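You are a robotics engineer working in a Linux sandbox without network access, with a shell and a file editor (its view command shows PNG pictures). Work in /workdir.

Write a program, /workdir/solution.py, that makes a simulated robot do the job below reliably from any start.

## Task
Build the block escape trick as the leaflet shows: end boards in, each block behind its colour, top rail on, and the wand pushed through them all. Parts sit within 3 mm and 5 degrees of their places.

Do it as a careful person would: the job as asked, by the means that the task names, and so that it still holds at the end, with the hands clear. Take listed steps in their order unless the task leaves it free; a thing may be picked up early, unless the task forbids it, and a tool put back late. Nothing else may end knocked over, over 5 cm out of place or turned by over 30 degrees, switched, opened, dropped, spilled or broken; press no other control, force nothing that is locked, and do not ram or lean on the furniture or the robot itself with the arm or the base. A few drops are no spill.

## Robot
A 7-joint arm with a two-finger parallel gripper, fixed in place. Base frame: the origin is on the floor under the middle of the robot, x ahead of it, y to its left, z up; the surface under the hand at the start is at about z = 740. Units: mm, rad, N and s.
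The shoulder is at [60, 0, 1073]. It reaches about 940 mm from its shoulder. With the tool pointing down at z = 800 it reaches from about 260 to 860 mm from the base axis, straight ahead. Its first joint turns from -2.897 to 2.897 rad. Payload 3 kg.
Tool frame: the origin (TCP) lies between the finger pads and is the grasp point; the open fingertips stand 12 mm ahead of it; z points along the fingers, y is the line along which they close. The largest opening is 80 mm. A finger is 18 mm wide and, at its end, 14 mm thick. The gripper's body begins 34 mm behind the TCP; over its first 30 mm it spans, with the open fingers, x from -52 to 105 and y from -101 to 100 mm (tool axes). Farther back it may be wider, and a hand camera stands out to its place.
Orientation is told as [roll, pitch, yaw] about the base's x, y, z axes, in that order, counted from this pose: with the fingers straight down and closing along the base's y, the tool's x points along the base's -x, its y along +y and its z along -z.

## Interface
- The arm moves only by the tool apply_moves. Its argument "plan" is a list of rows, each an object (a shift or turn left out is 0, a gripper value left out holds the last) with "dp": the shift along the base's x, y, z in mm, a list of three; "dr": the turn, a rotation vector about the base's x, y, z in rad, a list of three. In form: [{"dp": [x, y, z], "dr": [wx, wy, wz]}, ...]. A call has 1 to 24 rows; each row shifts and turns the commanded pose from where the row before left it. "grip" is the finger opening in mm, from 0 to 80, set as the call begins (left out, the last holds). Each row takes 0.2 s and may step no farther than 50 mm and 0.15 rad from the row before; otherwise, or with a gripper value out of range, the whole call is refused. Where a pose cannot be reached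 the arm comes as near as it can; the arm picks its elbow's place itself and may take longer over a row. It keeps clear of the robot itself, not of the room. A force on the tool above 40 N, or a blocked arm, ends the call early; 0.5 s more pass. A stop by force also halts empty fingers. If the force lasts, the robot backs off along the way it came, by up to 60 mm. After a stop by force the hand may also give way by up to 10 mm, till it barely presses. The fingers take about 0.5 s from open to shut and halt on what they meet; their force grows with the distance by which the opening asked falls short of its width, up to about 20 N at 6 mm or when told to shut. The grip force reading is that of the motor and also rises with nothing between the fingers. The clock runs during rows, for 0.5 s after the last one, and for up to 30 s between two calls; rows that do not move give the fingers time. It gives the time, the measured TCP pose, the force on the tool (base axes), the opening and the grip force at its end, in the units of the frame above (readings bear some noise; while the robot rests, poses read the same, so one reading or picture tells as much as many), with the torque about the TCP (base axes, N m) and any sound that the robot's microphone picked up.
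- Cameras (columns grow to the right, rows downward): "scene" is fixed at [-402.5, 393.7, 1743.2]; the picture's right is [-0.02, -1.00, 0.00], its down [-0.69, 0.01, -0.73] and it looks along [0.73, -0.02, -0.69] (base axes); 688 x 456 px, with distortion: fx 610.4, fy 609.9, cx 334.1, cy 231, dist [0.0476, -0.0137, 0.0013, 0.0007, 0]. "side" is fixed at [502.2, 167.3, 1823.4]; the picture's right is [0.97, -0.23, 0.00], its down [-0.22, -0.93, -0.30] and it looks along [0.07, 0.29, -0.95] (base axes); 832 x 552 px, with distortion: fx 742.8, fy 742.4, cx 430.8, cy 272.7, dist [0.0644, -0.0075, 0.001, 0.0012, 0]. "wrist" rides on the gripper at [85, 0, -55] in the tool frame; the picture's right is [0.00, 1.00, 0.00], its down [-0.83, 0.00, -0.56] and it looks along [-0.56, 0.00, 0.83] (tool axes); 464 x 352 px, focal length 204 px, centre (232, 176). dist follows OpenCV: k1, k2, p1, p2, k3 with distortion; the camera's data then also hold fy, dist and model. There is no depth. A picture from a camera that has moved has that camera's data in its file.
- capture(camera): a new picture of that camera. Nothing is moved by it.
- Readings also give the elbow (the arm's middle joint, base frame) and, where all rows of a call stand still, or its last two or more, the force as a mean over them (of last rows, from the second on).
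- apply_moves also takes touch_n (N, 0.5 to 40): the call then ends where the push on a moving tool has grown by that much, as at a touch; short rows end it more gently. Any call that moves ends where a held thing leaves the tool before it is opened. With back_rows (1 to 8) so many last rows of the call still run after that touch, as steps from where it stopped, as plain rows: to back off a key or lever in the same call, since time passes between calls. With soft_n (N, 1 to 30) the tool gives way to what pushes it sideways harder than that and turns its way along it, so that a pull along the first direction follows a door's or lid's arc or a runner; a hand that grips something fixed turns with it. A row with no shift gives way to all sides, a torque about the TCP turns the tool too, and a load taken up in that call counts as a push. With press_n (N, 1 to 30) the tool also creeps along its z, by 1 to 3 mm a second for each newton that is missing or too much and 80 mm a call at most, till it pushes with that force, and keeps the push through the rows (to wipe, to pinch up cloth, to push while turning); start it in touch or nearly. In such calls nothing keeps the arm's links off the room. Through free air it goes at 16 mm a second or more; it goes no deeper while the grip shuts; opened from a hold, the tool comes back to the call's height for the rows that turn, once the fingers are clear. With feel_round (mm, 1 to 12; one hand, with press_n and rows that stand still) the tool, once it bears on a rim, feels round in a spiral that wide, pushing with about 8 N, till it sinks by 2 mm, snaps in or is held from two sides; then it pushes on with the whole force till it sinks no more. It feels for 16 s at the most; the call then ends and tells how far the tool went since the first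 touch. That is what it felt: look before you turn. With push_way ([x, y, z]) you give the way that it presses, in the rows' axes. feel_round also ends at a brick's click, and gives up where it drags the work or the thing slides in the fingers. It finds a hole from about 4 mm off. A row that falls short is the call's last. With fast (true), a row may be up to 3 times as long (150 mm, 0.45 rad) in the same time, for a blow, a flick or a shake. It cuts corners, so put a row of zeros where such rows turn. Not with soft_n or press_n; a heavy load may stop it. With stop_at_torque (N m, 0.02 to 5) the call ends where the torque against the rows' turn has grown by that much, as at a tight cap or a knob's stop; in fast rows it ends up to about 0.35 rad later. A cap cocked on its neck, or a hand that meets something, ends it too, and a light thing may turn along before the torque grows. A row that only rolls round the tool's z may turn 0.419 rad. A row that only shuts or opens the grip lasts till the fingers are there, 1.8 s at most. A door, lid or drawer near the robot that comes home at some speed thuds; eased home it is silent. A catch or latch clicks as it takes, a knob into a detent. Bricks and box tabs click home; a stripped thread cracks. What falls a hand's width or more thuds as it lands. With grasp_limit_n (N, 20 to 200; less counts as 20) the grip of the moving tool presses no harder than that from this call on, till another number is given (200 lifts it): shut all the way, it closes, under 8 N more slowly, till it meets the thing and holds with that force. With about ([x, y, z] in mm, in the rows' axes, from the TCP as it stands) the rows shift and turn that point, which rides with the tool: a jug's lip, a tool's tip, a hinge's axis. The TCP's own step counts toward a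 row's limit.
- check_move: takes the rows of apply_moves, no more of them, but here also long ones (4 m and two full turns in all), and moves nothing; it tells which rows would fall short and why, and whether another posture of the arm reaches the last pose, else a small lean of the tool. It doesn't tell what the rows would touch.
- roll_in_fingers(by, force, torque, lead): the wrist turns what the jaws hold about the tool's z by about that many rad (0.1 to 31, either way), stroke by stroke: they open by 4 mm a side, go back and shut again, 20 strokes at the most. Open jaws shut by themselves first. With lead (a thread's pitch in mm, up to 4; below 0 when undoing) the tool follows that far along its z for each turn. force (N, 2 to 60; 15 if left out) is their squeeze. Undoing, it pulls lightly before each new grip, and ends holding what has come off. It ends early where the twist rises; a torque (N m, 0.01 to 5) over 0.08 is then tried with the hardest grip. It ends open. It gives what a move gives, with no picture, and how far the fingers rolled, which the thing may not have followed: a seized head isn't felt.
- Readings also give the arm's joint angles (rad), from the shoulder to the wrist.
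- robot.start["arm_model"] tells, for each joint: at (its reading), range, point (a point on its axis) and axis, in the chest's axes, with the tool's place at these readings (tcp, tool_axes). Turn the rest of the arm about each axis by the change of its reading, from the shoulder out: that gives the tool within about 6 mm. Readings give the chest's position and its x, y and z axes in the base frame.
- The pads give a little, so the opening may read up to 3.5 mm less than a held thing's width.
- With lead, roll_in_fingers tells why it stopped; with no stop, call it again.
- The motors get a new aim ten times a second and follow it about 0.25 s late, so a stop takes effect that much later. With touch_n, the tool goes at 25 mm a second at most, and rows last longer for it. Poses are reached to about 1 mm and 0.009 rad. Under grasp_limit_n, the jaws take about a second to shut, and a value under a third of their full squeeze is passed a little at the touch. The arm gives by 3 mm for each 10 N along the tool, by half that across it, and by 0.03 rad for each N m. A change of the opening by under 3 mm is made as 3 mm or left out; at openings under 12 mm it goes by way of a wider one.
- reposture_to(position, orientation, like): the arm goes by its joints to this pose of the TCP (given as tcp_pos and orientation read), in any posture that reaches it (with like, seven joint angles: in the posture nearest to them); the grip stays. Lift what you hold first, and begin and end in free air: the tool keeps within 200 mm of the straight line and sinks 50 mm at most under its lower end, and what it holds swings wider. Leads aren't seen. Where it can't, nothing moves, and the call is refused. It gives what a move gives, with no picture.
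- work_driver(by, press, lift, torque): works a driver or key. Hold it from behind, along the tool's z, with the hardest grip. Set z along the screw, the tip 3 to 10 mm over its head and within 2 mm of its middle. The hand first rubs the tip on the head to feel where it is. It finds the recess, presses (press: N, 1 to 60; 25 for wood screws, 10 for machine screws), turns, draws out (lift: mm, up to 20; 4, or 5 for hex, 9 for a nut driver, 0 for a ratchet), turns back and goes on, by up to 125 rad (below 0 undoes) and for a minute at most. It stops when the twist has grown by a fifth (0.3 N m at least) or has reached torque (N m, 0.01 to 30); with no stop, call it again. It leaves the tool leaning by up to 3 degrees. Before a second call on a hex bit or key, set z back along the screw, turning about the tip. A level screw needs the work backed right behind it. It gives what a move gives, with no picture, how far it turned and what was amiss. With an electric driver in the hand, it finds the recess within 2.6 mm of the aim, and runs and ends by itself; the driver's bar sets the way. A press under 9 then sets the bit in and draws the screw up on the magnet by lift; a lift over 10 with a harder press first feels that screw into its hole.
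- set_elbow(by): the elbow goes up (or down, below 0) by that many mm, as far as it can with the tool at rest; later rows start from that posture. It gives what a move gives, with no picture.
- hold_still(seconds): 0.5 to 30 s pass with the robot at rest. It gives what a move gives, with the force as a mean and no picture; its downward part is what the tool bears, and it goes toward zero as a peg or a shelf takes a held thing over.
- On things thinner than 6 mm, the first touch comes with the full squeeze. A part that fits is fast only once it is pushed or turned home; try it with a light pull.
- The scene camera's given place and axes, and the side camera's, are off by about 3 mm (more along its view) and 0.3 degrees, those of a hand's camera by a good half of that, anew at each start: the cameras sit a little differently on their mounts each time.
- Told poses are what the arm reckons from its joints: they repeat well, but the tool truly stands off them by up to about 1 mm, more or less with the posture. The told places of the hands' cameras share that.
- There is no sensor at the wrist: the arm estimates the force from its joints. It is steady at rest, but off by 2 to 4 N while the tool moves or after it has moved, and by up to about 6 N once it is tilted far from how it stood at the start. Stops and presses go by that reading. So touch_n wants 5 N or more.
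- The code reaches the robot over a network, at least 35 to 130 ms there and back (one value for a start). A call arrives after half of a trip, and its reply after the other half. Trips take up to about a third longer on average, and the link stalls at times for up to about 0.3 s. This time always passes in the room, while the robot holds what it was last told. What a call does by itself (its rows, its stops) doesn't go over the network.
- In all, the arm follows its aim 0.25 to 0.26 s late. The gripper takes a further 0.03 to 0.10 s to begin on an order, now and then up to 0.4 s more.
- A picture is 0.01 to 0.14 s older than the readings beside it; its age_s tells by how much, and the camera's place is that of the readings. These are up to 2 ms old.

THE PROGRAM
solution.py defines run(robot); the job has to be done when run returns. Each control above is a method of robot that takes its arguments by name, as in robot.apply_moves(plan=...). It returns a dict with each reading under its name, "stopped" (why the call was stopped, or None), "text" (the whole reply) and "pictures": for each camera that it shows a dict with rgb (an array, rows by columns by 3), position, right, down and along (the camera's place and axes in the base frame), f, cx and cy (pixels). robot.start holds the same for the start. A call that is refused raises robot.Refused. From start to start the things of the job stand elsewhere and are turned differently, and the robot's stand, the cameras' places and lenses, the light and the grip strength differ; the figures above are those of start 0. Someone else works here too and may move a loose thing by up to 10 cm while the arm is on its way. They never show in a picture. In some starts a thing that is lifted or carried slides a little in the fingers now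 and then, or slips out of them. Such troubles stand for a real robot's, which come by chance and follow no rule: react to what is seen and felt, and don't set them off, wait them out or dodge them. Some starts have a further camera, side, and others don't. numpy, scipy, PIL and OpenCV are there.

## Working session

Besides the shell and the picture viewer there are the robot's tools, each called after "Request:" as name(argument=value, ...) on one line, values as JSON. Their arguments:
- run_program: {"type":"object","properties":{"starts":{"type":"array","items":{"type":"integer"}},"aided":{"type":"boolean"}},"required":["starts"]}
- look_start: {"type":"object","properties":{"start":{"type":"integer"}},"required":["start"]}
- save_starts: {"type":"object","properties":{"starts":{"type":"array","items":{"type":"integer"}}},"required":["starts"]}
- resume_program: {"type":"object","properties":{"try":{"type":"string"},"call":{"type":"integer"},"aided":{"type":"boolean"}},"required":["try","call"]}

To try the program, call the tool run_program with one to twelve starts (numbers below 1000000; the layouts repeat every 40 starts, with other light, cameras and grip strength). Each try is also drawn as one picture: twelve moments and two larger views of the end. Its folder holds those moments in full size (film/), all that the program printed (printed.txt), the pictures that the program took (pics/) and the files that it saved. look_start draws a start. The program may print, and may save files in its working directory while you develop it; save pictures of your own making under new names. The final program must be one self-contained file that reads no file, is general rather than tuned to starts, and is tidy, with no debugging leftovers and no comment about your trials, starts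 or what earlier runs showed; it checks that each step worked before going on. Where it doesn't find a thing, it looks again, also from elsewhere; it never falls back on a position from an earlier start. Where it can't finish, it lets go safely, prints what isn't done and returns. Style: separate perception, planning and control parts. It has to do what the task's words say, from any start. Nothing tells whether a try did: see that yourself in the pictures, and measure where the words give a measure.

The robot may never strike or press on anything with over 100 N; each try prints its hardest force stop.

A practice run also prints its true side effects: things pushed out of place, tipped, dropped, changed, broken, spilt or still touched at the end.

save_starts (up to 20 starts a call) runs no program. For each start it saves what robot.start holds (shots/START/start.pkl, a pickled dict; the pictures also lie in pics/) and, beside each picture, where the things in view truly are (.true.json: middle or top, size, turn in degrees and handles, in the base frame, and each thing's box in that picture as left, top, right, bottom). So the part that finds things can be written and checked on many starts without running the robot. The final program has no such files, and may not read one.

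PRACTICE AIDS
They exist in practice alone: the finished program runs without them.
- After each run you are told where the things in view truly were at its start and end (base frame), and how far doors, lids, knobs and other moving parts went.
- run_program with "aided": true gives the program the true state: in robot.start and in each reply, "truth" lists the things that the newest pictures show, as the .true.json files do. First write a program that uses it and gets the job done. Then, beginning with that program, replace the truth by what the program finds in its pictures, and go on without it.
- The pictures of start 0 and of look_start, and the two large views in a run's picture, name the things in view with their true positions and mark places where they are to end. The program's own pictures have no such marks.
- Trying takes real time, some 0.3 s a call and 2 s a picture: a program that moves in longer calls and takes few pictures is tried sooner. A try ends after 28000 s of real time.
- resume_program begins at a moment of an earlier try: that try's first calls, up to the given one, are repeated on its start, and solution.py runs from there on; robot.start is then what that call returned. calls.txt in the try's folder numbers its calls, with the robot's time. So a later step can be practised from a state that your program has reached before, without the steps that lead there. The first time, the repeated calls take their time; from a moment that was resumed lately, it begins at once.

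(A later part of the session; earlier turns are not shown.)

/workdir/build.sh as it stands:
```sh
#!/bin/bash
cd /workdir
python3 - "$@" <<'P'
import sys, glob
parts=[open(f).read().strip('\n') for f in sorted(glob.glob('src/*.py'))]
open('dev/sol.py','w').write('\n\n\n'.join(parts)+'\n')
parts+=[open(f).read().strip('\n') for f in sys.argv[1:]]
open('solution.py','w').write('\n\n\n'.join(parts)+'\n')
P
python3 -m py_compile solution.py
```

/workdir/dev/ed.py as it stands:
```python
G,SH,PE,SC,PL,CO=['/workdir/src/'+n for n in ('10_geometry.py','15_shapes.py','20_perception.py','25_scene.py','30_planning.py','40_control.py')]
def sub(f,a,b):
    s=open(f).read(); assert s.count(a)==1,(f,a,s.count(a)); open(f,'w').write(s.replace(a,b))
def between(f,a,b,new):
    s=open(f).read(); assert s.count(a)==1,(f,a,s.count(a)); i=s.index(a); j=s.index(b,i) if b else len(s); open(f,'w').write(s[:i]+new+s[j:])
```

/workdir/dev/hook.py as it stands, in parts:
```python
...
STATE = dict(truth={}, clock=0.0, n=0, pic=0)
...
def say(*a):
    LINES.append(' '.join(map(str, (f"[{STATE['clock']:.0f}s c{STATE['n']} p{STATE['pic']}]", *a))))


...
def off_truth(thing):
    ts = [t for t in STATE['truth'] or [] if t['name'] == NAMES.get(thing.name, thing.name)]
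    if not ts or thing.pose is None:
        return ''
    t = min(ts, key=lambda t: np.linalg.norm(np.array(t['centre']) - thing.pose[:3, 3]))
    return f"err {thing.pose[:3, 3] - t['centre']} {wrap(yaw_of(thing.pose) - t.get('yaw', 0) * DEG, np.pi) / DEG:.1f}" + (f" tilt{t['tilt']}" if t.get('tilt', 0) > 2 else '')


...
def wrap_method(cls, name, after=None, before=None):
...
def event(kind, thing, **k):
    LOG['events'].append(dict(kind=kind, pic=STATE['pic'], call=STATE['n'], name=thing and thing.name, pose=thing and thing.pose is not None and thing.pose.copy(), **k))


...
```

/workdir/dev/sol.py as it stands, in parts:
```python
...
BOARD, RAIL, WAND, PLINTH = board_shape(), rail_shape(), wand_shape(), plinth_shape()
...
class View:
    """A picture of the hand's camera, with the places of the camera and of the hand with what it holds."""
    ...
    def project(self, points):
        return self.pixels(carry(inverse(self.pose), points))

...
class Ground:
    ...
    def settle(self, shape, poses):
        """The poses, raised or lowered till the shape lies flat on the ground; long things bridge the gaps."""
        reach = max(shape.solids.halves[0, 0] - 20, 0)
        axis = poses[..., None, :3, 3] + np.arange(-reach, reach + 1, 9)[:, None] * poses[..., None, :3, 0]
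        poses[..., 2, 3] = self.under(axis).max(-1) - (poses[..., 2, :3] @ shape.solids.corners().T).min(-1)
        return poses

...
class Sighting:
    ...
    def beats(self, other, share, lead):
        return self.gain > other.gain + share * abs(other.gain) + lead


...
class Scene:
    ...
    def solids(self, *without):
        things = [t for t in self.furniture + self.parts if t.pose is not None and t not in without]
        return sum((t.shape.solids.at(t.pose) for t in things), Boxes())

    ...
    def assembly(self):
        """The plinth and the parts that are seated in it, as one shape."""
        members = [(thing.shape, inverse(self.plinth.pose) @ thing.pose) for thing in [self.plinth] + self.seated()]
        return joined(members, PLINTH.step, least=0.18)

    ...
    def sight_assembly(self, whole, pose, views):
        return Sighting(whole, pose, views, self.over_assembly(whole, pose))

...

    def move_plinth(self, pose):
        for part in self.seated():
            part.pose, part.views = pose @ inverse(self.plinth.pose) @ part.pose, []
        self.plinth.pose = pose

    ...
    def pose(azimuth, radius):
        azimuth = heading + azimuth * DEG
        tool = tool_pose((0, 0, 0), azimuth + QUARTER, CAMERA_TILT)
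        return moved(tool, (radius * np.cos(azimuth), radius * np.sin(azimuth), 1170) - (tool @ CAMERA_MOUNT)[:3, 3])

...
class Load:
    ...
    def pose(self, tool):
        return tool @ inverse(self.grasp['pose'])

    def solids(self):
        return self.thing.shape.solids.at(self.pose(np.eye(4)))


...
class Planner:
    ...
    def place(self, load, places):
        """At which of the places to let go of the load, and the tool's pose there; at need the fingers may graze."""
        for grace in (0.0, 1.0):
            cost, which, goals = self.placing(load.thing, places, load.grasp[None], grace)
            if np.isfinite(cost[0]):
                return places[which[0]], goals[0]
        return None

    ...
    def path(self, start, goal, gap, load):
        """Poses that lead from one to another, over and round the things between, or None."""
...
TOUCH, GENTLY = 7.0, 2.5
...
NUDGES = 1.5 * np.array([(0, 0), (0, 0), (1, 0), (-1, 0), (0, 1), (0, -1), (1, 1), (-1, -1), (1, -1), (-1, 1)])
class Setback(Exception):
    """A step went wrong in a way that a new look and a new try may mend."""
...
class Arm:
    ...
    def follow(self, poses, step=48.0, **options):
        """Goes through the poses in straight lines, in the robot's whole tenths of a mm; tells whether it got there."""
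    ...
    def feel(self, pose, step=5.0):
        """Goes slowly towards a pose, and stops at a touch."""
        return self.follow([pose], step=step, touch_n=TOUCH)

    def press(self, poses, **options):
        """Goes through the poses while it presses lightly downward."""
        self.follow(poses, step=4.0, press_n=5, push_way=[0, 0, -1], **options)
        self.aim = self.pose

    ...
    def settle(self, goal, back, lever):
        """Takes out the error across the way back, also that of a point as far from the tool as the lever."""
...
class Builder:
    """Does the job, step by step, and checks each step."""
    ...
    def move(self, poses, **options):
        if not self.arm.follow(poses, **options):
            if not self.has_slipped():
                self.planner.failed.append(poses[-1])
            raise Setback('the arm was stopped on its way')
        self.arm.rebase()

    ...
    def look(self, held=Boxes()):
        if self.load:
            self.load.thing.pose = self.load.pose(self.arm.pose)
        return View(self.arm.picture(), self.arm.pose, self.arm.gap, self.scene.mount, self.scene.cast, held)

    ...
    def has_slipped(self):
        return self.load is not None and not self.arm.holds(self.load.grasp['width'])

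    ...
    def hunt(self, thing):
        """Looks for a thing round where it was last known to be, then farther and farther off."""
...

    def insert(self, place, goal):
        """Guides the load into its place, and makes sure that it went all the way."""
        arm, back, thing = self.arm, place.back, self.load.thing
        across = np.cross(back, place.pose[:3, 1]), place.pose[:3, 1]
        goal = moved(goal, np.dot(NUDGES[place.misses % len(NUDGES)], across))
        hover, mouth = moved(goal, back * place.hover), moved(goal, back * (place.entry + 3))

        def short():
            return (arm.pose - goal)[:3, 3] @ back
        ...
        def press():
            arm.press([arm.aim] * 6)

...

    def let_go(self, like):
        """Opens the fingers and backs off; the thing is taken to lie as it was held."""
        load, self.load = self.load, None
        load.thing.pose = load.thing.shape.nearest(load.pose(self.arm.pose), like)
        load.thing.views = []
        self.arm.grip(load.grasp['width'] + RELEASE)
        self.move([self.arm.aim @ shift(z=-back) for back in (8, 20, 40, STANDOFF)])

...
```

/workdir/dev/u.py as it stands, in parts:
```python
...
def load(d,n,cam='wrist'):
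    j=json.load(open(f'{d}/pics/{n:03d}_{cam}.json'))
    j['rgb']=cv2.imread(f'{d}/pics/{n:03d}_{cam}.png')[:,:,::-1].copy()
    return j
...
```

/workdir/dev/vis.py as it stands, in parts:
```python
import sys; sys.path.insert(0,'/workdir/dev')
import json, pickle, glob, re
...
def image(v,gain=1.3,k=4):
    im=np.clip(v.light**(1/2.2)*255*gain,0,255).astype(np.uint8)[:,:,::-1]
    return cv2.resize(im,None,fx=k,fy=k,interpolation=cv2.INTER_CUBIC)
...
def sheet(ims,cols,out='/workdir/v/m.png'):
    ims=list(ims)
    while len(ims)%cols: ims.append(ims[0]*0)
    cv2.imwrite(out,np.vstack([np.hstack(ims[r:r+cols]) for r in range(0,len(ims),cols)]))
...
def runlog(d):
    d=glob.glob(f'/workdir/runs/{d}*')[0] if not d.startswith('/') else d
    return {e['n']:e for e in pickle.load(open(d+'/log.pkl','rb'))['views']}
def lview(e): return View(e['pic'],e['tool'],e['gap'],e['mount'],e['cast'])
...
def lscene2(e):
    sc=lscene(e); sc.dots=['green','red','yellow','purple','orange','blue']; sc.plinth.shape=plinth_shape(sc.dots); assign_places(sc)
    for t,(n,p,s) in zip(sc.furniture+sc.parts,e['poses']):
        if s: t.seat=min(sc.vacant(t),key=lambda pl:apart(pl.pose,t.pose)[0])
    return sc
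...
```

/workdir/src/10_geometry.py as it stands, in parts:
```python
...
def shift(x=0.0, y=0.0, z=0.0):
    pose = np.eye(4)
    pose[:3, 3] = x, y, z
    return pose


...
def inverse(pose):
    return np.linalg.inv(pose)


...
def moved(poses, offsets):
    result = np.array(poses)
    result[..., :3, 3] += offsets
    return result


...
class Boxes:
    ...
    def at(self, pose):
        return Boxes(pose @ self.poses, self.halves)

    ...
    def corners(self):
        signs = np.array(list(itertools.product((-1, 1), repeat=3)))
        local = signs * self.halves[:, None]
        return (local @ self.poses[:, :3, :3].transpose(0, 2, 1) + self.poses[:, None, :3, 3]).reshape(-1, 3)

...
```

```bash
cd /workdir && cat > /tmp/e3.py <<'E'
import sys; sys.path.insert(0,'/workdir/dev')
from ed import *
between(CO,'    def insert(self, place, goal):','    def let_go(','''    def lower(self, place, short):
        """Lowers the load till it rests; where it bears on a rim, presses it home or feels round for the opening."""
        arm = self.arm

        def push():
            arm.feel(moved(arm.aim, -place.back * (short() + 2.5)), step=GENTLY)

        push()
        for remedy in (push, lambda: arm.press([arm.aim] * 6), lambda: arm.press([arm.aim] * 2, feel_round=2)):
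            if place.anchor and place.leeway * 0.7 < short() < place.entry + 4 and not self.has_slipped():
                remedy()

    def thread(self, way):
        """Slides the wand in by stages, and tells whether the plinth stayed: it gives way too lightly to be felt."""
        stages = int(np.linalg.norm(way) // 45) + 1
        for _ in range(stages):
            free = self.arm.feel(moved(self.arm.aim, way / stages), step=GENTLY)
            if self.scene.is_shoved(way / stages, self.look(self.load.solids())):
                return False
            if not free:
                break
        return True

    def insert(self, place, goal):
        """Guides the load into its place, and makes sure that it went all the way."""
        arm, back, thing, stayed = self.arm, place.back, self.load.thing, True
        across = np.cross(back, place.pose[:3, 1]), place.pose[:3, 1]
        goal = moved(goal, np.dot(NUDGES[place.misses % len(NUDGES)], across))
        hover, mouth = moved(goal, back * place.hover), moved(goal, back * (place.entry + 3))

        def short():
            return (arm.pose - goal)[:3, 3] @ back

        self.move([hover])
        if arm.feel(mouth):
            if place.anchor:
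                arm.settle(mouth, back, thing.shape.radius * 0.7)
            if place in self.scene.wand.places:
                stayed = self.thread(-back * short())
            else:
                self.lower(place, short)
        if self.has_slipped():
            raise Setback(f'the {thing.name} slipped out')
        if short() > place.leeway or not stayed:
            place.misses += 1
            self.load.misses += 1
            arm.follow([hover], step=12.0)
            if not stayed:
                self.hunt(self.scene.plinth)
            raise Setback(f'the {thing.name} did not go in')

''')
sub(SC,'''    def move_plinth(self, pose):''','''    def is_shoved(self, way, view):
        """Whether a view shows the plinth moved by some of that shift."""
        whole = self.assembly()
        still, *shoved = (self.sight_assembly(whole, moved(self.plinth.pose, share * way), [view])
                          for share in (0, *np.linspace(0.25, 1, 12)))
        return any(sighting.beats(still, 0.3, 5) for sighting in shoved)

    def move_plinth(self, pose):''')
open('/workdir/dev/hook.py','a').write('''


def after_shove(sc, r, c, way, view):
    whole = sc.assembly()
    S = [sc.sight_assembly(whole, moved(sc.plinth.pose, k * way), [view]) for k in np.linspace(0, 1, 9)]
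    event('shove', sc.plinth, way=way)
    say('   STAGE', 'SHOVED' if r else '', 'sight %.0f' % S[0].sight, np.array([s.gain for s in S]).round(), off_truth(sc.plinth), STATE['reply']['force'])


wrap_method(Scene, 'is_shoved', after_shove)
''')
open('/workdir/dev/miss.py','w').write('''
_insert = Builder.insert


def insert(self, place, goal):
    if self.load.thing.name == 'wand' and place.anchor and not STATE.get('missed'):
        STATE['missed'] = True
        k = int(abs(self.scene.plinth.pose[0, 3])) % 3
        say('FORCED MISS', k)
        goal = moved(goal, [9 * Z, -8 * Z, 8 * place.pose[:3, 1]][k])
    return _insert(self, place, goal)


Builder.insert = insert
''')
E
python3 /tmp/e3.py && ./build.sh dev/hook.py dev/miss.py && python3 -c "import solution"
```

```text
(no output)
```

Request:
run_program(starts=[101,102,103,104,105,107], aided=true)

```text
start 101: the program ran to its end; ended at 458 s after 257 calls; force stops 0; side effects: none; picture: runs/020_start101/film.png
truly, at the start (base frame, mm): weighted plinth middle [364.0, 485.0, 755.0], turned -45.0 degrees; green block middle [206.0, 727.0, 762.0], turned -55.0 degrees; red block middle [199.0, 635.0, 762.0], turned -44.0 degrees; yellow block middle [163.0, 778.0, 762.0], turned -134.0 degrees; purple block middle [114.0, 737.0, 762.0], turned -50.0 degrees; orange block middle [266.0, 677.0, 762.0], turned 49.0 degrees; blue block middle [157.0, 686.0, 762.0], turned 40.0 degrees; end board middle [231.0, 801.0, 774.0], turned -50.0 degrees; end board middle [283.0, 740.0, 774.0], turned -50.0 degrees; top rail middle [694.0, 426.0, 762.0], turned -45.0 degrees; black wand middle [659.0, 390.0, 762.0], turned -45.0 degrees; block tray middle [207.0, 728.0, 746.0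], turned -50.0 degrees
truly, at the end (base frame, mm): weighted plinth middle [360.0, 489.0, 755.0], turned -45.0 degrees; green block middle [296.0, 552.0, 781.0], turned -45.0 degrees; red block middle [321.0, 526.0, 781.0], turned -45.0 degrees; yellow block middle [347.0, 501.0, 781.0], turned 135.0 degrees; purple block middle [372.0, 477.0, 781.0], turned -45.0 degrees; orange block middle [398.0, 451.0, 781.0], turned -45.0 degrees; blue block middle [424.0, 425.0, 781.0], turned -44.0 degrees; end board middle [276.0, 571.0, 786.0], turned -45.0 degrees; end board middle [443.0, 406.0, 786.0], turned -44.0 degrees; top rail middle [360.0, 488.0, 807.0], turned -44.0 degrees; black wand middle [361.0, 489.0, 780.0], turned 135.0 degrees; block tray middle [207.0, 728.0, 746.0], turned -50.0 degrees; block escape leaflet middle [576.0, 760.0, 873.0], turned -45.0 degrees; red t-shirt middle [48.0, 934.0, 790.0], its own corners (two of the hem, then the upper outer ends) [[87.0, 834.0, 746.0], [78.0, 869.0, 745.0], [145.0, 893.0, 774.0], [134.0, 883.0, 748.0]], the middle of its top edge [22.0, 990.0, 823.0], 12% lying open; washing basket middle [50.0, 940.0, 782.0], turned -135.0 degrees

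start 102: the program ran to its end; ended at 1987 s after 686 calls; force stops 0; side effects: none; picture: runs/020_start102/film.png
truly, at the start (base frame, mm): weighted plinth middle [620.0, 297.0, 755.0], turned -36.0 degrees; green block middle [396.0, 638.0, 762.0], turned -54.0 degrees; red block middle [391.0, 546.0, 762.0], turned -43.0 degrees; yellow block middle [352.0, 687.0, 762.0], turned -133.0 degrees; purple block middle [311.0, 642.0, 762.0], turned 86.0 degrees; orange block middle [439.0, 588.0, 762.0], turned 41.0 degrees; blue block middle [348.0, 595.0, 762.0], turned 41.0 degrees; end board middle [419.0, 712.0, 774.0], turned -49.0 degrees; end board middle [472.0, 652.0, 774.0], turned -49.0 degrees; top rail middle [889.0, 292.0, 762.0], turned -48.0 degrees; black wand middle [852.0, 259.0, 762.0], turned -48.0 degrees
truly, at the end (base frame, mm): weighted plinth middle [712.0, 230.0, 755.0], turned -39.0 degrees; green block middle [642.0, 287.0, 781.0], turned -40.0 degrees; red block middle [669.0, 264.0, 781.0], turned -40.0 degrees; yellow block middle [696.0, 240.0, 784.0], turned 139.0 degrees; purple block middle [726.0, 218.0, 781.0], turned 141.0 degrees; orange block middle [753.0, 196.0, 781.0], turned -39.0 degrees; blue block middle [781.0, 173.0, 781.0], turned -40.0 degrees; end board middle [621.0, 305.0, 786.0], turned 140.0 degrees; end board middle [802.0, 155.0, 786.0], turned -40.0 degrees; top rail middle [712.0, 230.0, 807.0], turned -40.0 degrees; black wand middle [602.0, 321.0, 779.0], turned -40.0 degrees; wand tray middle [872.0, 278.0, 751.0], turned -48.0 degrees; block escape leaflet middle [714.0, 676.0, 873.0], turned -47.0 degrees
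Not finished: the arm was stopped on its way. Not in place: wand.

start 103: the program ran to its end; ended at 418 s after 245 calls; force stops 0; side effects: none; picture: runs/020_start103/film.png
truly, at the start (base frame, mm): weighted plinth middle [406.0, 429.0, 755.0], turned -130.0 degrees; green block middle [244.0, 702.0, 762.0], turned -44.0 degrees; red block middle [239.0, 601.0, 762.0], turned -42.0 degrees; yellow block middle [193.0, 744.0, 762.0], turned -123.0 degrees; purple block middle [152.0, 695.0, 762.0], turned -39.0 degrees; orange block middle [285.0, 671.0, 762.0], turned 163.0 degrees; blue block middle [203.0, 653.0, 762.0], turned 51.0 degrees; end board middle [255.0, 780.0, 774.0], turned -39.0 degrees; end board middle [317.0, 729.0, 774.0], turned -39.0 degrees; top rail middle [730.0, 390.0, 762.0], turned -45.0 degrees; black wand middle [694.0, 355.0, 762.0], turned -45.0 degrees
truly, at the end (base frame, mm): weighted plinth middle [407.0, 430.0, 755.0], turned -130.0 degrees; green block middle [465.0, 499.0, 781.0], turned -130.0 degrees; red block middle [442.0, 471.0, 781.0], turned -130.0 degrees; yellow block middle [419.0, 443.0, 781.0], turned -130.0 degrees; purple block middle [396.0, 416.0, 781.0], turned -130.0 degrees; orange block middle [373.0, 389.0, 781.0], turned -130.0 degrees; blue block middle [350.0, 361.0, 781.0], turned 50.0 degrees; end board middle [482.0, 520.0, 786.0], turned -130.0 degrees; end board middle [332.0, 340.0, 786.0], turned -130.0 degrees; top rail middle [406.0, 430.0, 807.0], turned 50.0 degrees; black wand middle [407.0, 430.0, 780.0], turned 50.0 degrees; block escape leaflet middle [614.0, 727.0, 873.0], turned -43.0 degrees; wand tray middle [714.0, 375.0, 751.0],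 turned -45.0 degrees; block tray middle [245.0, 703.0, 746.0], turned -40.0 degrees

start 104: the program ran to its end; ended at 519 s after 290 calls; force stops 0; side effects: none; picture: runs/020_start104/film.png
truly, at the start (base frame, mm): weighted plinth middle [544.0, 330.0, 755.0], turned -58.0 degrees; green block middle [315.0, 623.0, 762.0], turned -47.0 degrees; red block middle [341.0, 528.0, 762.0], turned -49.0 degrees; yellow block middle [266.0, 667.0, 762.0], turned -126.0 degrees; purple block middle [223.0, 619.0, 762.0], turned -42.0 degrees; orange block middle [364.0, 579.0, 762.0], turned 48.0 degrees; blue block middle [272.0, 575.0, 762.0], turned 48.0 degrees; end board middle [330.0, 699.0, 774.0], turned -42.0 degrees; end board middle [389.0, 646.0, 774.0], turned -42.0 degrees; top rail middle [800.0, 320.0, 762.0], turned -45.0 degrees; black wand middle [765.0, 284.0, 762.0], turned -45.0 degrees
truly, at the end (base frame, mm): weighted plinth middle [543.0, 332.0, 755.0], turned -58.0 degrees; green block middle [496.0, 408.0, 781.0], turned -58.0 degrees; red block middle [514.0, 377.0, 781.0], turned -58.0 degrees; yellow block middle [533.0, 347.0, 781.0], turned 122.0 degrees; purple block middle [552.0, 317.0, 781.0], turned -58.0 degrees; orange block middle [572.0, 286.0, 781.0], turned -57.0 degrees; blue block middle [591.0, 256.0, 781.0], turned -58.0 degrees; end board middle [481.0, 431.0, 786.0], turned -58.0 degrees; end board middle [606.0, 233.0, 786.0], turned -58.0 degrees; top rail middle [543.0, 332.0, 807.0], turned -58.0 degrees; black wand middle [544.0, 331.0, 780.0], turned 122.0 degrees; block tray middle [316.0, 624.0, 746.0], turned -42.0 degrees; block escape leaflet middle [682.0, 654.0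, 873.0], turned -45.0 degrees; wand tray middle [785.0, 304.0, 751.0], turned -45.0 degrees

start 105: the program ran to its end; ended at 485 s after 251 calls; force stops 0; side effects: none; picture: runs/020_start105/film.png
truly, at the start (base frame, mm): weighted plinth middle [544.0, -2.0, 755.0], turned 80.0 degrees; green block middle [627.0, 338.0, 762.0], turned -98.0 degrees; red block middle [560.0, 262.0, 762.0], turned -59.0 degrees; yellow block middle [630.0, 404.0, 762.0], turned -177.0 degrees; purple block middle [566.0, 407.0, 762.0], turned -93.0 degrees; orange block middle [624.0, 272.0, 762.0], turned -3.0 degrees; blue block middle [563.0, 341.0, 762.0], turned -3.0 degrees; end board middle [695.0, 375.0, 774.0], turned -93.0 degrees; end board middle [692.0, 295.0, 774.0], turned -93.0 degrees; top rail middle [745.0, -190.0, 762.0], turned -90.0 degrees; black wand middle [695.0, -190.0, 762.0], turned -90.0 degrees
truly, at the end (base frame, mm): weighted plinth middle [545.0, 3.0, 755.0], turned 80.0 degrees; green block middle [530.0, -86.0, 781.0], turned -100.0 degrees; red block middle [536.0, -50.0, 781.0], turned -100.0 degrees; yellow block middle [542.0, -15.0, 781.0], turned 80.0 degrees; purple block middle [548.0, 21.0, 781.0], turned -100.0 degrees; orange block middle [554.0, 56.0, 781.0], turned -99.0 degrees; blue block middle [560.0, 91.0, 781.0], turned -100.0 degrees; end board middle [565.0, 118.0, 786.0], turned -100.0 degrees; end board middle [526.0, -113.0, 786.0], turned -100.0 degrees; top rail middle [546.0, 3.0, 807.0], turned -100.0 degrees; black wand middle [545.0, 4.0, 780.0], turned -100.0 degrees; block tray middle [629.0, 338.0, 746.0], turned -93.0 degrees; block escape leaflet middle [896.0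, 134.0, 873.0], turned -90.0 degrees; wand tray middle [723.0, -190.0, 751.0], turned -90.0 degrees

start 107: the program ran to its end; ended at 392 s after 224 calls; force stops 0; side effects: none; picture: runs/020_start107/film.png
truly, at the start (base frame, mm): weighted plinth middle [524.0, -76.0, 755.0], turned -126.0 degrees; green block middle [637.0, 205.0, 762.0], turned -100.0 degrees; red block middle [567.0, 146.0, 762.0], turned -89.0 degrees; yellow block middle [643.0, 271.0, 762.0], turned -179.0 degrees; purple block middle [579.0, 277.0, 762.0], turned -95.0 degrees; orange block middle [631.0, 139.0, 762.0], turned -5.0 degrees; blue block middle [573.0, 211.0, 762.0], turned -5.0 degrees; end board middle [707.0, 239.0, 774.0], turned -95.0 degrees; end board middle [700.0, 159.0, 774.0], turned -95.0 degrees; top rail middle [742.0, -340.0, 762.0], turned -90.0 degrees; black wand middle [692.0, -340.0, 762.0], turned -90.0 degrees
truly, at the end (base frame, mm): weighted plinth middle [525.0, -76.0, 755.0], turned -126.0 degrees; green block middle [578.0, -3.0, 781.0], turned -126.0 degrees; red block middle [557.0, -32.0, 781.0], turned -127.0 degrees; yellow block middle [535.0, -61.0, 781.0], turned -127.0 degrees; purple block middle [514.0, -90.0, 781.0], turned -126.0 degrees; orange block middle [493.0, -119.0, 781.0], turned 54.0 degrees; blue block middle [472.0, -148.0, 781.0], turned -126.0 degrees; end board middle [593.0, 19.0, 786.0], turned -126.0 degrees; end board middle [455.0, -170.0, 786.0], turned -126.0 degrees; top rail middle [524.0, -76.0, 807.0], turned 54.0 degrees; black wand middle [524.0, -77.0, 780.0], turned -126.0 degrees; block tray middle [639.0, 205.0, 746.0], turned -95.0 degrees; block escape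 leaflet middle [894.0, 10.0, 873.0], turned -89.0 degrees; wand tray middle [720.0, -340.0, 751.0], turned -90.0 degrees; red t-shirt middle [644.0, 476.0, 790.0], its own corners (two of the hem, then the upper outer ends) [[601.0, 378.0, 746.0], [619.0, 410.0, 745.0], [684.0, 380.0, 774.0], [669.0, 380.0, 748.0]], the middle of its top edge [666.0, 534.0, 823.0], 12% lying open; washing basket middle [650.0, 480.0, 782.0], turned 180.0 degrees
```

```bash
cd /workdir && for s in 101 103 104 105 107; do echo == $s; awk '/FORCED/{f=1} f' runs/020_start$s/hook.txt | grep "FORCED\|STAGE\|SETBACK\|held\|VERDICT\|HUNT" | tr -s ' ' | cut -c1-165; done; echo; echo == 102;  awk '/SEIZE wand/{f=1} f' runs/020_start102/hook.txt | grep -v SOUND | tr -s ' ' | cut -c1-165 | head -60
```

```text
== 101
[323s c187 p46] FORCED MISS 0
[330s c192 p47] STAGE sight 0 [ 0. 0. 0. 0. -0. -0. -0. -0. -0.] err [ 3.2 -3.5 0.9] 0.6 [-0.2, -1.5, -2.2]
[334s c194 p48] STAGE sight 0 [ 0. 0. 0. 0. 0. 0. 0. 0. -0.] err [ 3.2 -3.5 0.9] 0.6 [-1.5, -0.1, -0.6]
[338s c196 p49] STAGE sight 0 [0. 0. 0. 0. 0. 0. 0. 0. 0.] err [ 3.2 -3.5 0.9] 0.6 [-0.2, -1.7, -2.3]
[342s c198 p50] STAGE sight 0 [-0. -0. -0. -0. -0. -0. -0. 0. 0.] err [ 3.2 -3.5 0.9] 0.6 [0.1, 0.6, -3.2]
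[345s c200 p51] STAGE sight 1 [-0. -0. -0. -0. -0. -0. -0. -0. -0.] err [ 3.2 -3.5 0.9] 0.6 [-0.6, 1.2, -2.7]
[392s c227 p57] held top rail True [-0. 0.3 0.8] [ 0.1 -0. -0.2] q31/0.39 err [ 0.1 0.4 -0.1] -0.4
[457s c256 p63] VERDICT n 10 worst 1.4 red block yaw 1 wand [0.7 0.7 0. ]
== 103
[327s c188 p44] FORCED MISS 2
[333s c194 p45] STAGE sight 0 [0. 0. 0. 0. 0. 0. 0. 0. 0.] err [ 0.3 -1.6 -0.4] -0.1 [-0.5, 1.3, 1.8]
[335s c195 p45] SETBACK in insert : the wand did not go in felt [26.7 0.1 -4.9] [-0. 0.1 -0. ] [-0.5, 1.3, 1.8] gap 10.8
[339s c198 p46] held wand True [ 0.2 0. -0.3] [-0. 0.2 0.1] q50/0.40 err [-0.3 -1.5 0.2] -0.2 tilt23
[347s c204 p47] STAGE sight 0 [0. 0. 0. 0. 0. 0. 0. 0. 0.] err [ 0.3 -1.6 -0.3] -0.1 [-1.0, 0.3, -0.2]
[350s c206 p48] STAGE sight 0 [0. 0. 0. 0. 0. 0. 0. 0. 0.] err [ 0.3 -1.6 -0.3] -0.1 [1.2, 1.9, 0.1]
[354s c208 p49] STAGE sight 0 [-0. -0. -0. 0. 0. 0. 0. 0. 0.] err [ 0.3 -1.6 -0.3] -0.1 [-1.0, -0.6, 1.6]
[417s c244 p55] VERDICT n 10 worst 1.0 top rail yaw 0 wand [-0. 0. 0.]
== 104
[437s c241 p57] FORCED MISS 1
[444s c246 p58] STAGE sight 0 [-0. -0. -0. -0. -0. -0. -0. -0. -0.] err [0.4 1.2 0.2] 0.1 [0.5, -1.8, -0.3]
[448s c248 p59] STAGE sight 0 [-0. -0. -0. -0. -0. -0. -0. -0. -0.] err [0.4 1.2 0.2] 0.1 [-0.8, 0.7, 0.1]
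[452s c250 p60] STAGE sight 0 [ 0. 0. 0. 0. 0. 0. 0. 0. -0.] err [0.4 1.2 0.2] 0.1 [-0.1, -0.3, -0.4]
[454s c252 p61] STAGE sight 0 [ 0. 0. 0. 0. 0. 0. 0. 0. -0.] err [ 1.4 -0.8 0.2] 0.1 [0.1, 0.5, 0.3]
[457s c253 p61] SETBACK in insert : the wand did not go in felt [ 27.6 0.1 -10.7] [ 0. -0.1 0.1] [0.1, 0.5, 0.3] gap 11.0
[461s c256 p62] held wand True [-0. -0.3 1.6] [-0. 1.2 0.3] q36/0.29 err [ 0.6 -0.2 -1.9] 0.1 tilt10
[470s c263 p63] STAGE sight 0 [-0. -0. -0. -0. -0. -0. -0. -0. -0.] err [ 1.4 -0.8 0.1] 0.1 [-0.6, -0.2, -2.0]
[474s c265 p64] STAGE sight 0 [0. 0. 0. 0. 0. 0. 0. 0. 0.] err [ 1.4 -0.8 0.1] 0.1 [-0.7, -0.7, 1.5]
[478s c267 p65] STAGE sight 0 [0. 0. 0. 0. 0. 0. 0. 0. 0.] err [ 1.4 -0.8 0.1] 0.1 [-0.2, 0.0, -1.1]
[482s c269 p66] STAGE sight 0 [-0. -0. -0. -0. 0. 0. 0. 0. 0.] err [ 1.4 -0.8 0.1] 0.1 [-0.7, 0.6, 0.8]
[485s c271 p67] STAGE sight 0 [-0. 0. -0. -0. -0. -0. -0. -0. -0.] err [ 1.4 -0.8 0.1] 0.1 [-0.9, -0.1, -0.2]
[518s c289 p71] VERDICT n 10 worst 1.4 black wand yaw 1 wand [1.4 0.3 0. ]
== 105
[396s c199 p51] FORCED MISS 1
[399s c202 p51] SETBACK in insert : the wand did not go in felt [ 9.9 0.4 -2.8] [-0.3 0. -0.2] [0.5, 1.5, -2.3] gap 10.7
[403s c205 p52] held wand True [-0.1 -0.4 0.1] [-0. -0. -0.] q31/0.25 err [-0.4 -1.3 0.2] 0.4 tilt10
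[410s c210 p53] STAGE sight 0 [-0. -0. -0. -0. -0. -0. -0. -0. -0.] err [-0.9 -5.2 0.9] 0.5 [1.7, -0.6, -0.2]
[414s c212 p54] STAGE sight 0 [ 0. 0. -0. -0. -0. -0. -0. -0. -0.] err [-0.9 -5.2 0.9] 0.5 [0.6, -0.6, -0.8]
[418s c214 p55] STAGE sight 0 [0. 0. 0. 0. 0. 0. 0. 0. 0.] err [-0.9 -5.2 0.9] 0.5 [-1.1, -1.6, -1.1]
[422s c216 p56] STAGE sight 0 [0. 0. 0. 0. 0. 0. 0. 0. 0.] err [-0.9 -5.2 0.9] 0.5 [1.2, -0.6, -1.5]
[426s c218 p57] STAGE sight 0 [ 0. 0. 0. -0. -0. -0. -0. -0. 0.] err [-0.9 -5.2 0.9] 0.5 [-0.2, 0.4, 1.0]
[483s c250 p64] VERDICT n 10 worst 1.4 end board yaw 1 wand [1. 0.2 0. ]
== 107
[320s c180 p42] FORCED MISS 2
[327s c187 p43] STAGE sight 0 [-0. -0. -0. -0. -0. -0. -0. 0. -0.] err [-0.8 -0.3 -0. ] -0.2 [-1.4, -2.1, 0.0]
[328s c188 p43] SETBACK in insert : the wand did not go in felt [30.2 -0.8 -8.5] [-0. -0.2 -0.1] [-1.4, -2.1, 0.0] gap 11.1
[334s c192 p44] held wand True [-0.3 -0.1 -0.3] [-0.1 -0.1 -0.1] q31/0.21 err [-0.3 -0.5 -0.5] -0.1
[342s c197 p45] STAGE sight 0 [0. 0. 0. 0. 0. 0. 0. 0. 0.] err [-0.8 -0.3 -0.2] -0.2 [-0.7, -1.0, 1.5]
[346s c199 p46] STAGE sight 0 [0. 0. 0. 0. 0. 0. 0. 0. 0.] err [-0.8 -0.3 -0.2] -0.2 [-1.1, -1.3, -0.3]
[350s c201 p47] STAGE sight 0 [0. 0. 0. 0. 0. 0. 0. 0. 0.] err [-0.8 -0.3 -0.2] -0.2 [-1.0, -1.1, -0.1]
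[354s c203 p48] STAGE sight 0 [0. 0. 0. 0. 0. 0. 0. 0. 0.] err [-0.8 -0.3 -0.2] -0.2 [-0.2, -1.7, 0.5]
[358s c205 p49] STAGE sight 0 [ 0. 0. 0. 0. -0. -0. -0. -0. 0.] err [-0.8 -0.3 -0.2] -0.2 [-1.7, -1.6, -0.4]
[391s c223 p53] VERDICT n 10 worst 1.4 black wand yaw 1 wand [ 1.4 -0.2 0. ]

== 102
[713s c304 p83] SEIZE wand w12 gap18 at [-3.7 2.5 6.9] r831 tw-69 p-10 ro20 read 10.8 off [-0.2 -0. 0.4] [-0. -0.3 0. ]
[720s c308 p84] held wand True [ 0.3 -0.4 -0.7] [-0.1 0.1 0.2] q44/0.33 err [-4.2 2.9 0.7] 0.2 tilt22
[720s c308 p84] plinth True [-0.1 0. -0.2] [-0. -0. 0.] q-0.03 err [0.9 2. 0.3] -0.1
[720s c308 p84] FORCED MISS 2
[730s c315 p85] STAGE sight 0 [-0. -0. -0. -0. -0. -0. -0. -1. -1.] err [-29.1 24. 0.3] 0.9 [-3.3, 3.5, 0.8]
[734s c317 p86] STAGE sight 0 [-0. -0. -0. -0. 0. 0. 0. 0. -0.] err [-60.1 48. 0.3] 1.9 [-4.6, 3.6, 1.2]
[738s c319 p87] STAGE sight 0 [-0. -1. -1. -0. -0. -0. -0. -1. -0.] err [-91.1 71. 0.3] 2.9 [-5.2, 5.1, 0.2]
[738s c319 p87] INSERT r595 tw-78 p-10 ro0 mouth [0.1 0.2 0.3] [-0.1 -0.1 -0.4] -> [ 0.2 0.3 -0.5] [ 0.2 0.3 -0.1] n3 end [-2.7 8.7 1. ] [-0.2 0.3 0.4] None [-5.2, 5
[742s c322 p88] plinth False [0. 0. 0.] [0. 0. 0.] q-0.20 err [-91.1 71. 0.3] 2.9
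[742s c322 p88] track wand True [16.2 -1.7 0.2] [ 0. -0. 1.6] q37/0.55 err [16.2 -5.1 19.3] -0.6 tilt67 OFFSET -139.4
[744s c324 p89] plinth False [ 0.1 -0. 0.7] [-0. -0.1 -0. ] q0.01 err [-91. 71. 1.] 2.8
[744s c324 p89] track wand True [-2.4 -3.2 -0.3] [ 0. -0. 0.3] q34/0.29 err [12.6 -6.4 19.7] -0.3 tilt67 OFFSET -141.7
[752s c329 p89] SETBACK in seize : the wand could not be gripped felt [-0.6 -0. -0. ] [-0. -0.1 -0.1] [0.8, -0.2, 1.7] gap 25.5
[759s c332 p90] plinth True [0. 0. 0.] [ 0. -0. -0.] q-0.40 err [-91. 71. 1.] 2.8
[759s c332 p90] track wand True [-14.3 -0.4 -8.4] [-0.1 -9. 0.5] q53/0.54 err [ 0.6 1.4 11.3] 0.2 tilt67 OFFSET -156.0
[761s c334 p91] plinth True [0. 0. 0.] [ 0. -0. -0.] q0.00 err [-91. 71. 1.] 2.8
[761s c334 p91] track wand True [ 0.2 -0.1 -0.4] [-0. 0. -0.1] q49/0.48 err [ 0.8 1.1 10.9] 0.1 tilt67 OFFSET -155.7
[766s c337 p91] SEIZE wand w12 gap26 at [-115. 0. 4.] r564 tw93 p9 ro0 read 10.8 off [ 0.5 0. -0. ] [ 0. -0.4 0. ]
[780s c342 p91] PUSHED to -62.2 felt [ 0.5 -0.3 0.2] [ 0.1 -0.1 -0.4] [0.5, 1.6, 1.2] gap 10.6
[781s c344 p92] plinth True [0. 0. 0.] [ 0. -0. -0.] q-0.29 err [-91. 71. 1.] 2.8
[781s c344 p92] track wand True [-2.5 5.3 -4.1] [-0.7 -3.3 -2. ] q41/0.54 err [-0.2 1.5 0.9] -0.2 tilt67 OFFSET -64.7
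[786s c347 p92] SEIZE wand w12 gap26 at [-146. 0. 4.] r588 tw95 p3 ro1 read 10.6 off [-0.2 0. 0.1] [ 0. -0.3 0. ]
[794s c351 p92] PUSHED to -25.8 felt [-0.1 0. 0.3] [-0.1 -0.1 -0.3] [-0.2, 1.6, 0.0] gap 10.6
[796s c353 p93] plinth False [0. 0. 0.] [ 0. -0. -0.] q-0.24 err [-91. 71. 1.] 2.8
[796s c353 p93] track wand True [0. 0. 0.] [-0. -0. -0.] q-8/-0.17 err [-2. -2.8 2. ] 2.8 tilt67 OFFSET -25.8
[804s c358 p93] SETBACK in seize : the wand could not be gripped felt [ 0.5 0.3 -0.1] [ 0. -0.3 -0.2] [1.1, -0.3, 2.5] gap 25.7
[811s c361 p94] plinth False [0. 0. 0.] [ 0. -0. -0.] q-0.03 err [-91. 71. 1.] 2.8
[811s c361 p94] track wand False [-0. 0. 0.] [-0. 0. -0.] q-14/-0.24 err [-2. -4.8 2. ] 3.8 tilt67 OFFSET -25.8
[811s c361 p94] SETBACK in approach : the wand is not where it was 
[811s c361 p94] HUNT wand
[818s c365 p96] locate wand False 
[833s c369 p98] locate wand False 
[850s c373 p100] locate wand False 
[862s c377 p102] locate wand True [601.2 321. 777.5] q62/0.49 err [-0.8 0. -1.5] -0.7 tilt67
[877s c379 p103] plinth False [0. 0. 0.] [ 0. -0. -0.] q-0.12 err [-91. 71. 1.] 2.8
[877s c379 p103] track wand False [0. 0. 0.] [-0. 0. -0.] q20/0.37 err [-0.8 0. -1.5] -0.7 tilt67 OFFSET -27.7
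[877s c379 p103] SETBACK in approach : the wand is not where it was 
[879s c380 p103] STOP None ['out of reach, approached as far as the arm can: row 1'] [469.4, 424.9, 847.2] [1.8, 0.3, 1.1] 26.0 [1.056, 0.45, -0.222, 2.128, -0.407, 
[879s c380 p103] HUNT wand
[887s c384 p105] locate wand False 
[902s c388 p107] locate wand False 
[920s c392 p109] locate wand False 
[936s c396 p111] locate wand False 
[953s c400 p113] locate wand False 
[970s c404 p115] locate wand False 
[988s c408 p117] locate wand False 
[1006s c412 p119] locate wand False 
[1023s c416 p121] locate wand True [602.7 312.3 780.3] q17/0.30 err [ 0.7 -8.7 1.3] 1.2 tilt67
[1042s c419 p122] plinth False [0. 0. 0.] [ 0. -0. -0.] q-0.02 err [-91. 71. 1.] 2.8
[1042s c419 p122] track wand False [0. 0. 0.] [-0. 0. -0.] q-16/-0.28 err [ 0.7 -8.7 1.3] 1.2 tilt67 OFFSET -21.4
[1042s c419 p122] SETBACK in approach : the wand is not where it was 
[1045s c420 p122] STOP None ['out of reach, approached as far as the arm can: row 1'] [477.8, 412.3, 856.3] [0.0, -1.0, 0.0] 26.0 [1.26, 0.475, -0.452, 2.098, 0.033,
[1045s c420 p122] HUNT wand
[1050s c424 p124] locate wand False 
[1066s c428 p126] locate wand False 
[1084s c432 p128] locate wand False 
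[1100s c436 p130] locate wand False 
[1118s c440 p132] locate wand False 
[1135s c444 p134] locate wand False 
[1154s c448 p136] locate wand False 
```

```bash
cd /workdir/dev && python3 - <<'E'
from vis import *
ims=[]
for run,ns in (('020_start102',(84,85,87)),('020_start101',(46,48,51))):
    L=runlog(run)
    for n in ns:
        e=L[n]; v=lview(e); sc=lscene2(e); v=View(e['pic'],e['tool'],e['gap'],e['mount'],e['cast'],sc.held.shape.solids.at(inverse(e['load'][1])))
        im=image(v,1.3,1.5); m=cv2.resize(v.free,None,fx=1.5,fy=1.5)
        cv2.drawContours(im,cv2.findContours((m<0.5).astype(np.uint8),cv2.RETR_LIST,cv2.CHAIN_APPROX_NONE)[0],-1,(255,0,255),1)
        for p in v.project(PLINTH.solids.at(sc.plinth.pose).corners()): cv2.circle(im,tuple((p*1.5).astype(int).tolist()),3,(0,255,255),-1)
        ims.append(im)
sheet(ims,3)
E
cd ..; awk '/SEIZE wand/{exit} 1' runs/020_start102/hook.txt | grep "SETBACK\|HUNT\|spare\|EASE\|False\|STOP" | tr -s ' ' | cut -c1-165
```

```text
[70s c24 p11] locate green block False 
[84s c33 p12] STOP stopped in row 7: the held thing left the tool; the commanded pose is now the measured one [] [525.6, 365.3, 814.8] [-0.4, -3.0, 1.5] 31.5 [0.524,
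[84s c33 p12] SETBACK in insert : the end board slipped out felt [ 0. 0.4 -7.9] [0.2 0.2 0. ] [-0.4, -3.0, 1.5] gap 31.5
[85s c34 p12] HUNT end board
[107s c40 p15] track end board False [0. 0. 0.] [ 0. 0. -0.] q-25/-0.24 err [133.6 -72. 21.3] 89.6 tilt90 
[107s c40 p15] SETBACK in approach : the end board is not where it was 
[107s c40 p15] HUNT end board
[130s c46 p18] track end board False [ 0. 0. -0.] [-0. -0. -0.] q-22/-0.22 err [263.1 -54.3 2.3] 77.8 tilt90 
[130s c46 p18] SETBACK in approach : the end board is not where it was 
[130s c46 p18] HUNT end board
[139s c51 p20] locate blue block False 
[139s c51 p20] locate end board False 
[154s c55 p22] locate blue block False 
[154s c55 p22] locate end board False 
[181s c61 p24] locate end board False 
[198s c65 p26] locate blue block False 
[198s c65 p26] locate purple block False 
[198s c65 p26] locate end board False 
[267s c74 p29] locate end board False 
[290s c84 p30] INSERT r540 tw7 p-10 ro13 spare end [ 0.5 0.8 -3.3] [-0.2 -0. -0.3] None [1.0, -0.1, 0.1]
[296s c88 p31] track end board False [-0. 0. 0.] [ 0. 0. -0.] q-7/-0.08 err [239.4 18.8 -7.8] -10.7 tilt90 
[296s c88 p31] SETBACK in approach : the end board is not where it was 
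[296s c88 p31] HUNT end board
[302s c92 p33] SETBACK in carry_on : there is no way to take hold of the end board 
[302s c92 p33] HUNT end board
[317s c96 p35] locate end board False 
[335s c101 p37] locate green block False 
[335s c101 p37] locate end board False 
[369s c108 p40] track end board False [ 0. -0. 0.] [-0. -0. -0.] q-11/-0.09 err [ 72.8 -93. -0.5] 1.1 
[369s c108 p40] SETBACK in approach : the end board is not where it was 
[369s c108 p40] HUNT end board
[374s c112 p42] locate end board False 
[390s c116 p44] locate end board False 
[451s c135 p49] INSERT r506 tw33 p-2 ro0 spare end [ 0.3 -0.1 -1.4] [-0.1 -0.1 0.2] touch [0.4, -0.5, 1.7]
[634s c255 p72] INSERT r547 tw127 p-20 ro0 spare end [-0.2 -0.7 -0. ] [-0.5 0. 0. ] None [0.2, -2.6, 7.4]
[660s c271 p74] EASE {} [-0.2 -0.4 -1.8] 
```

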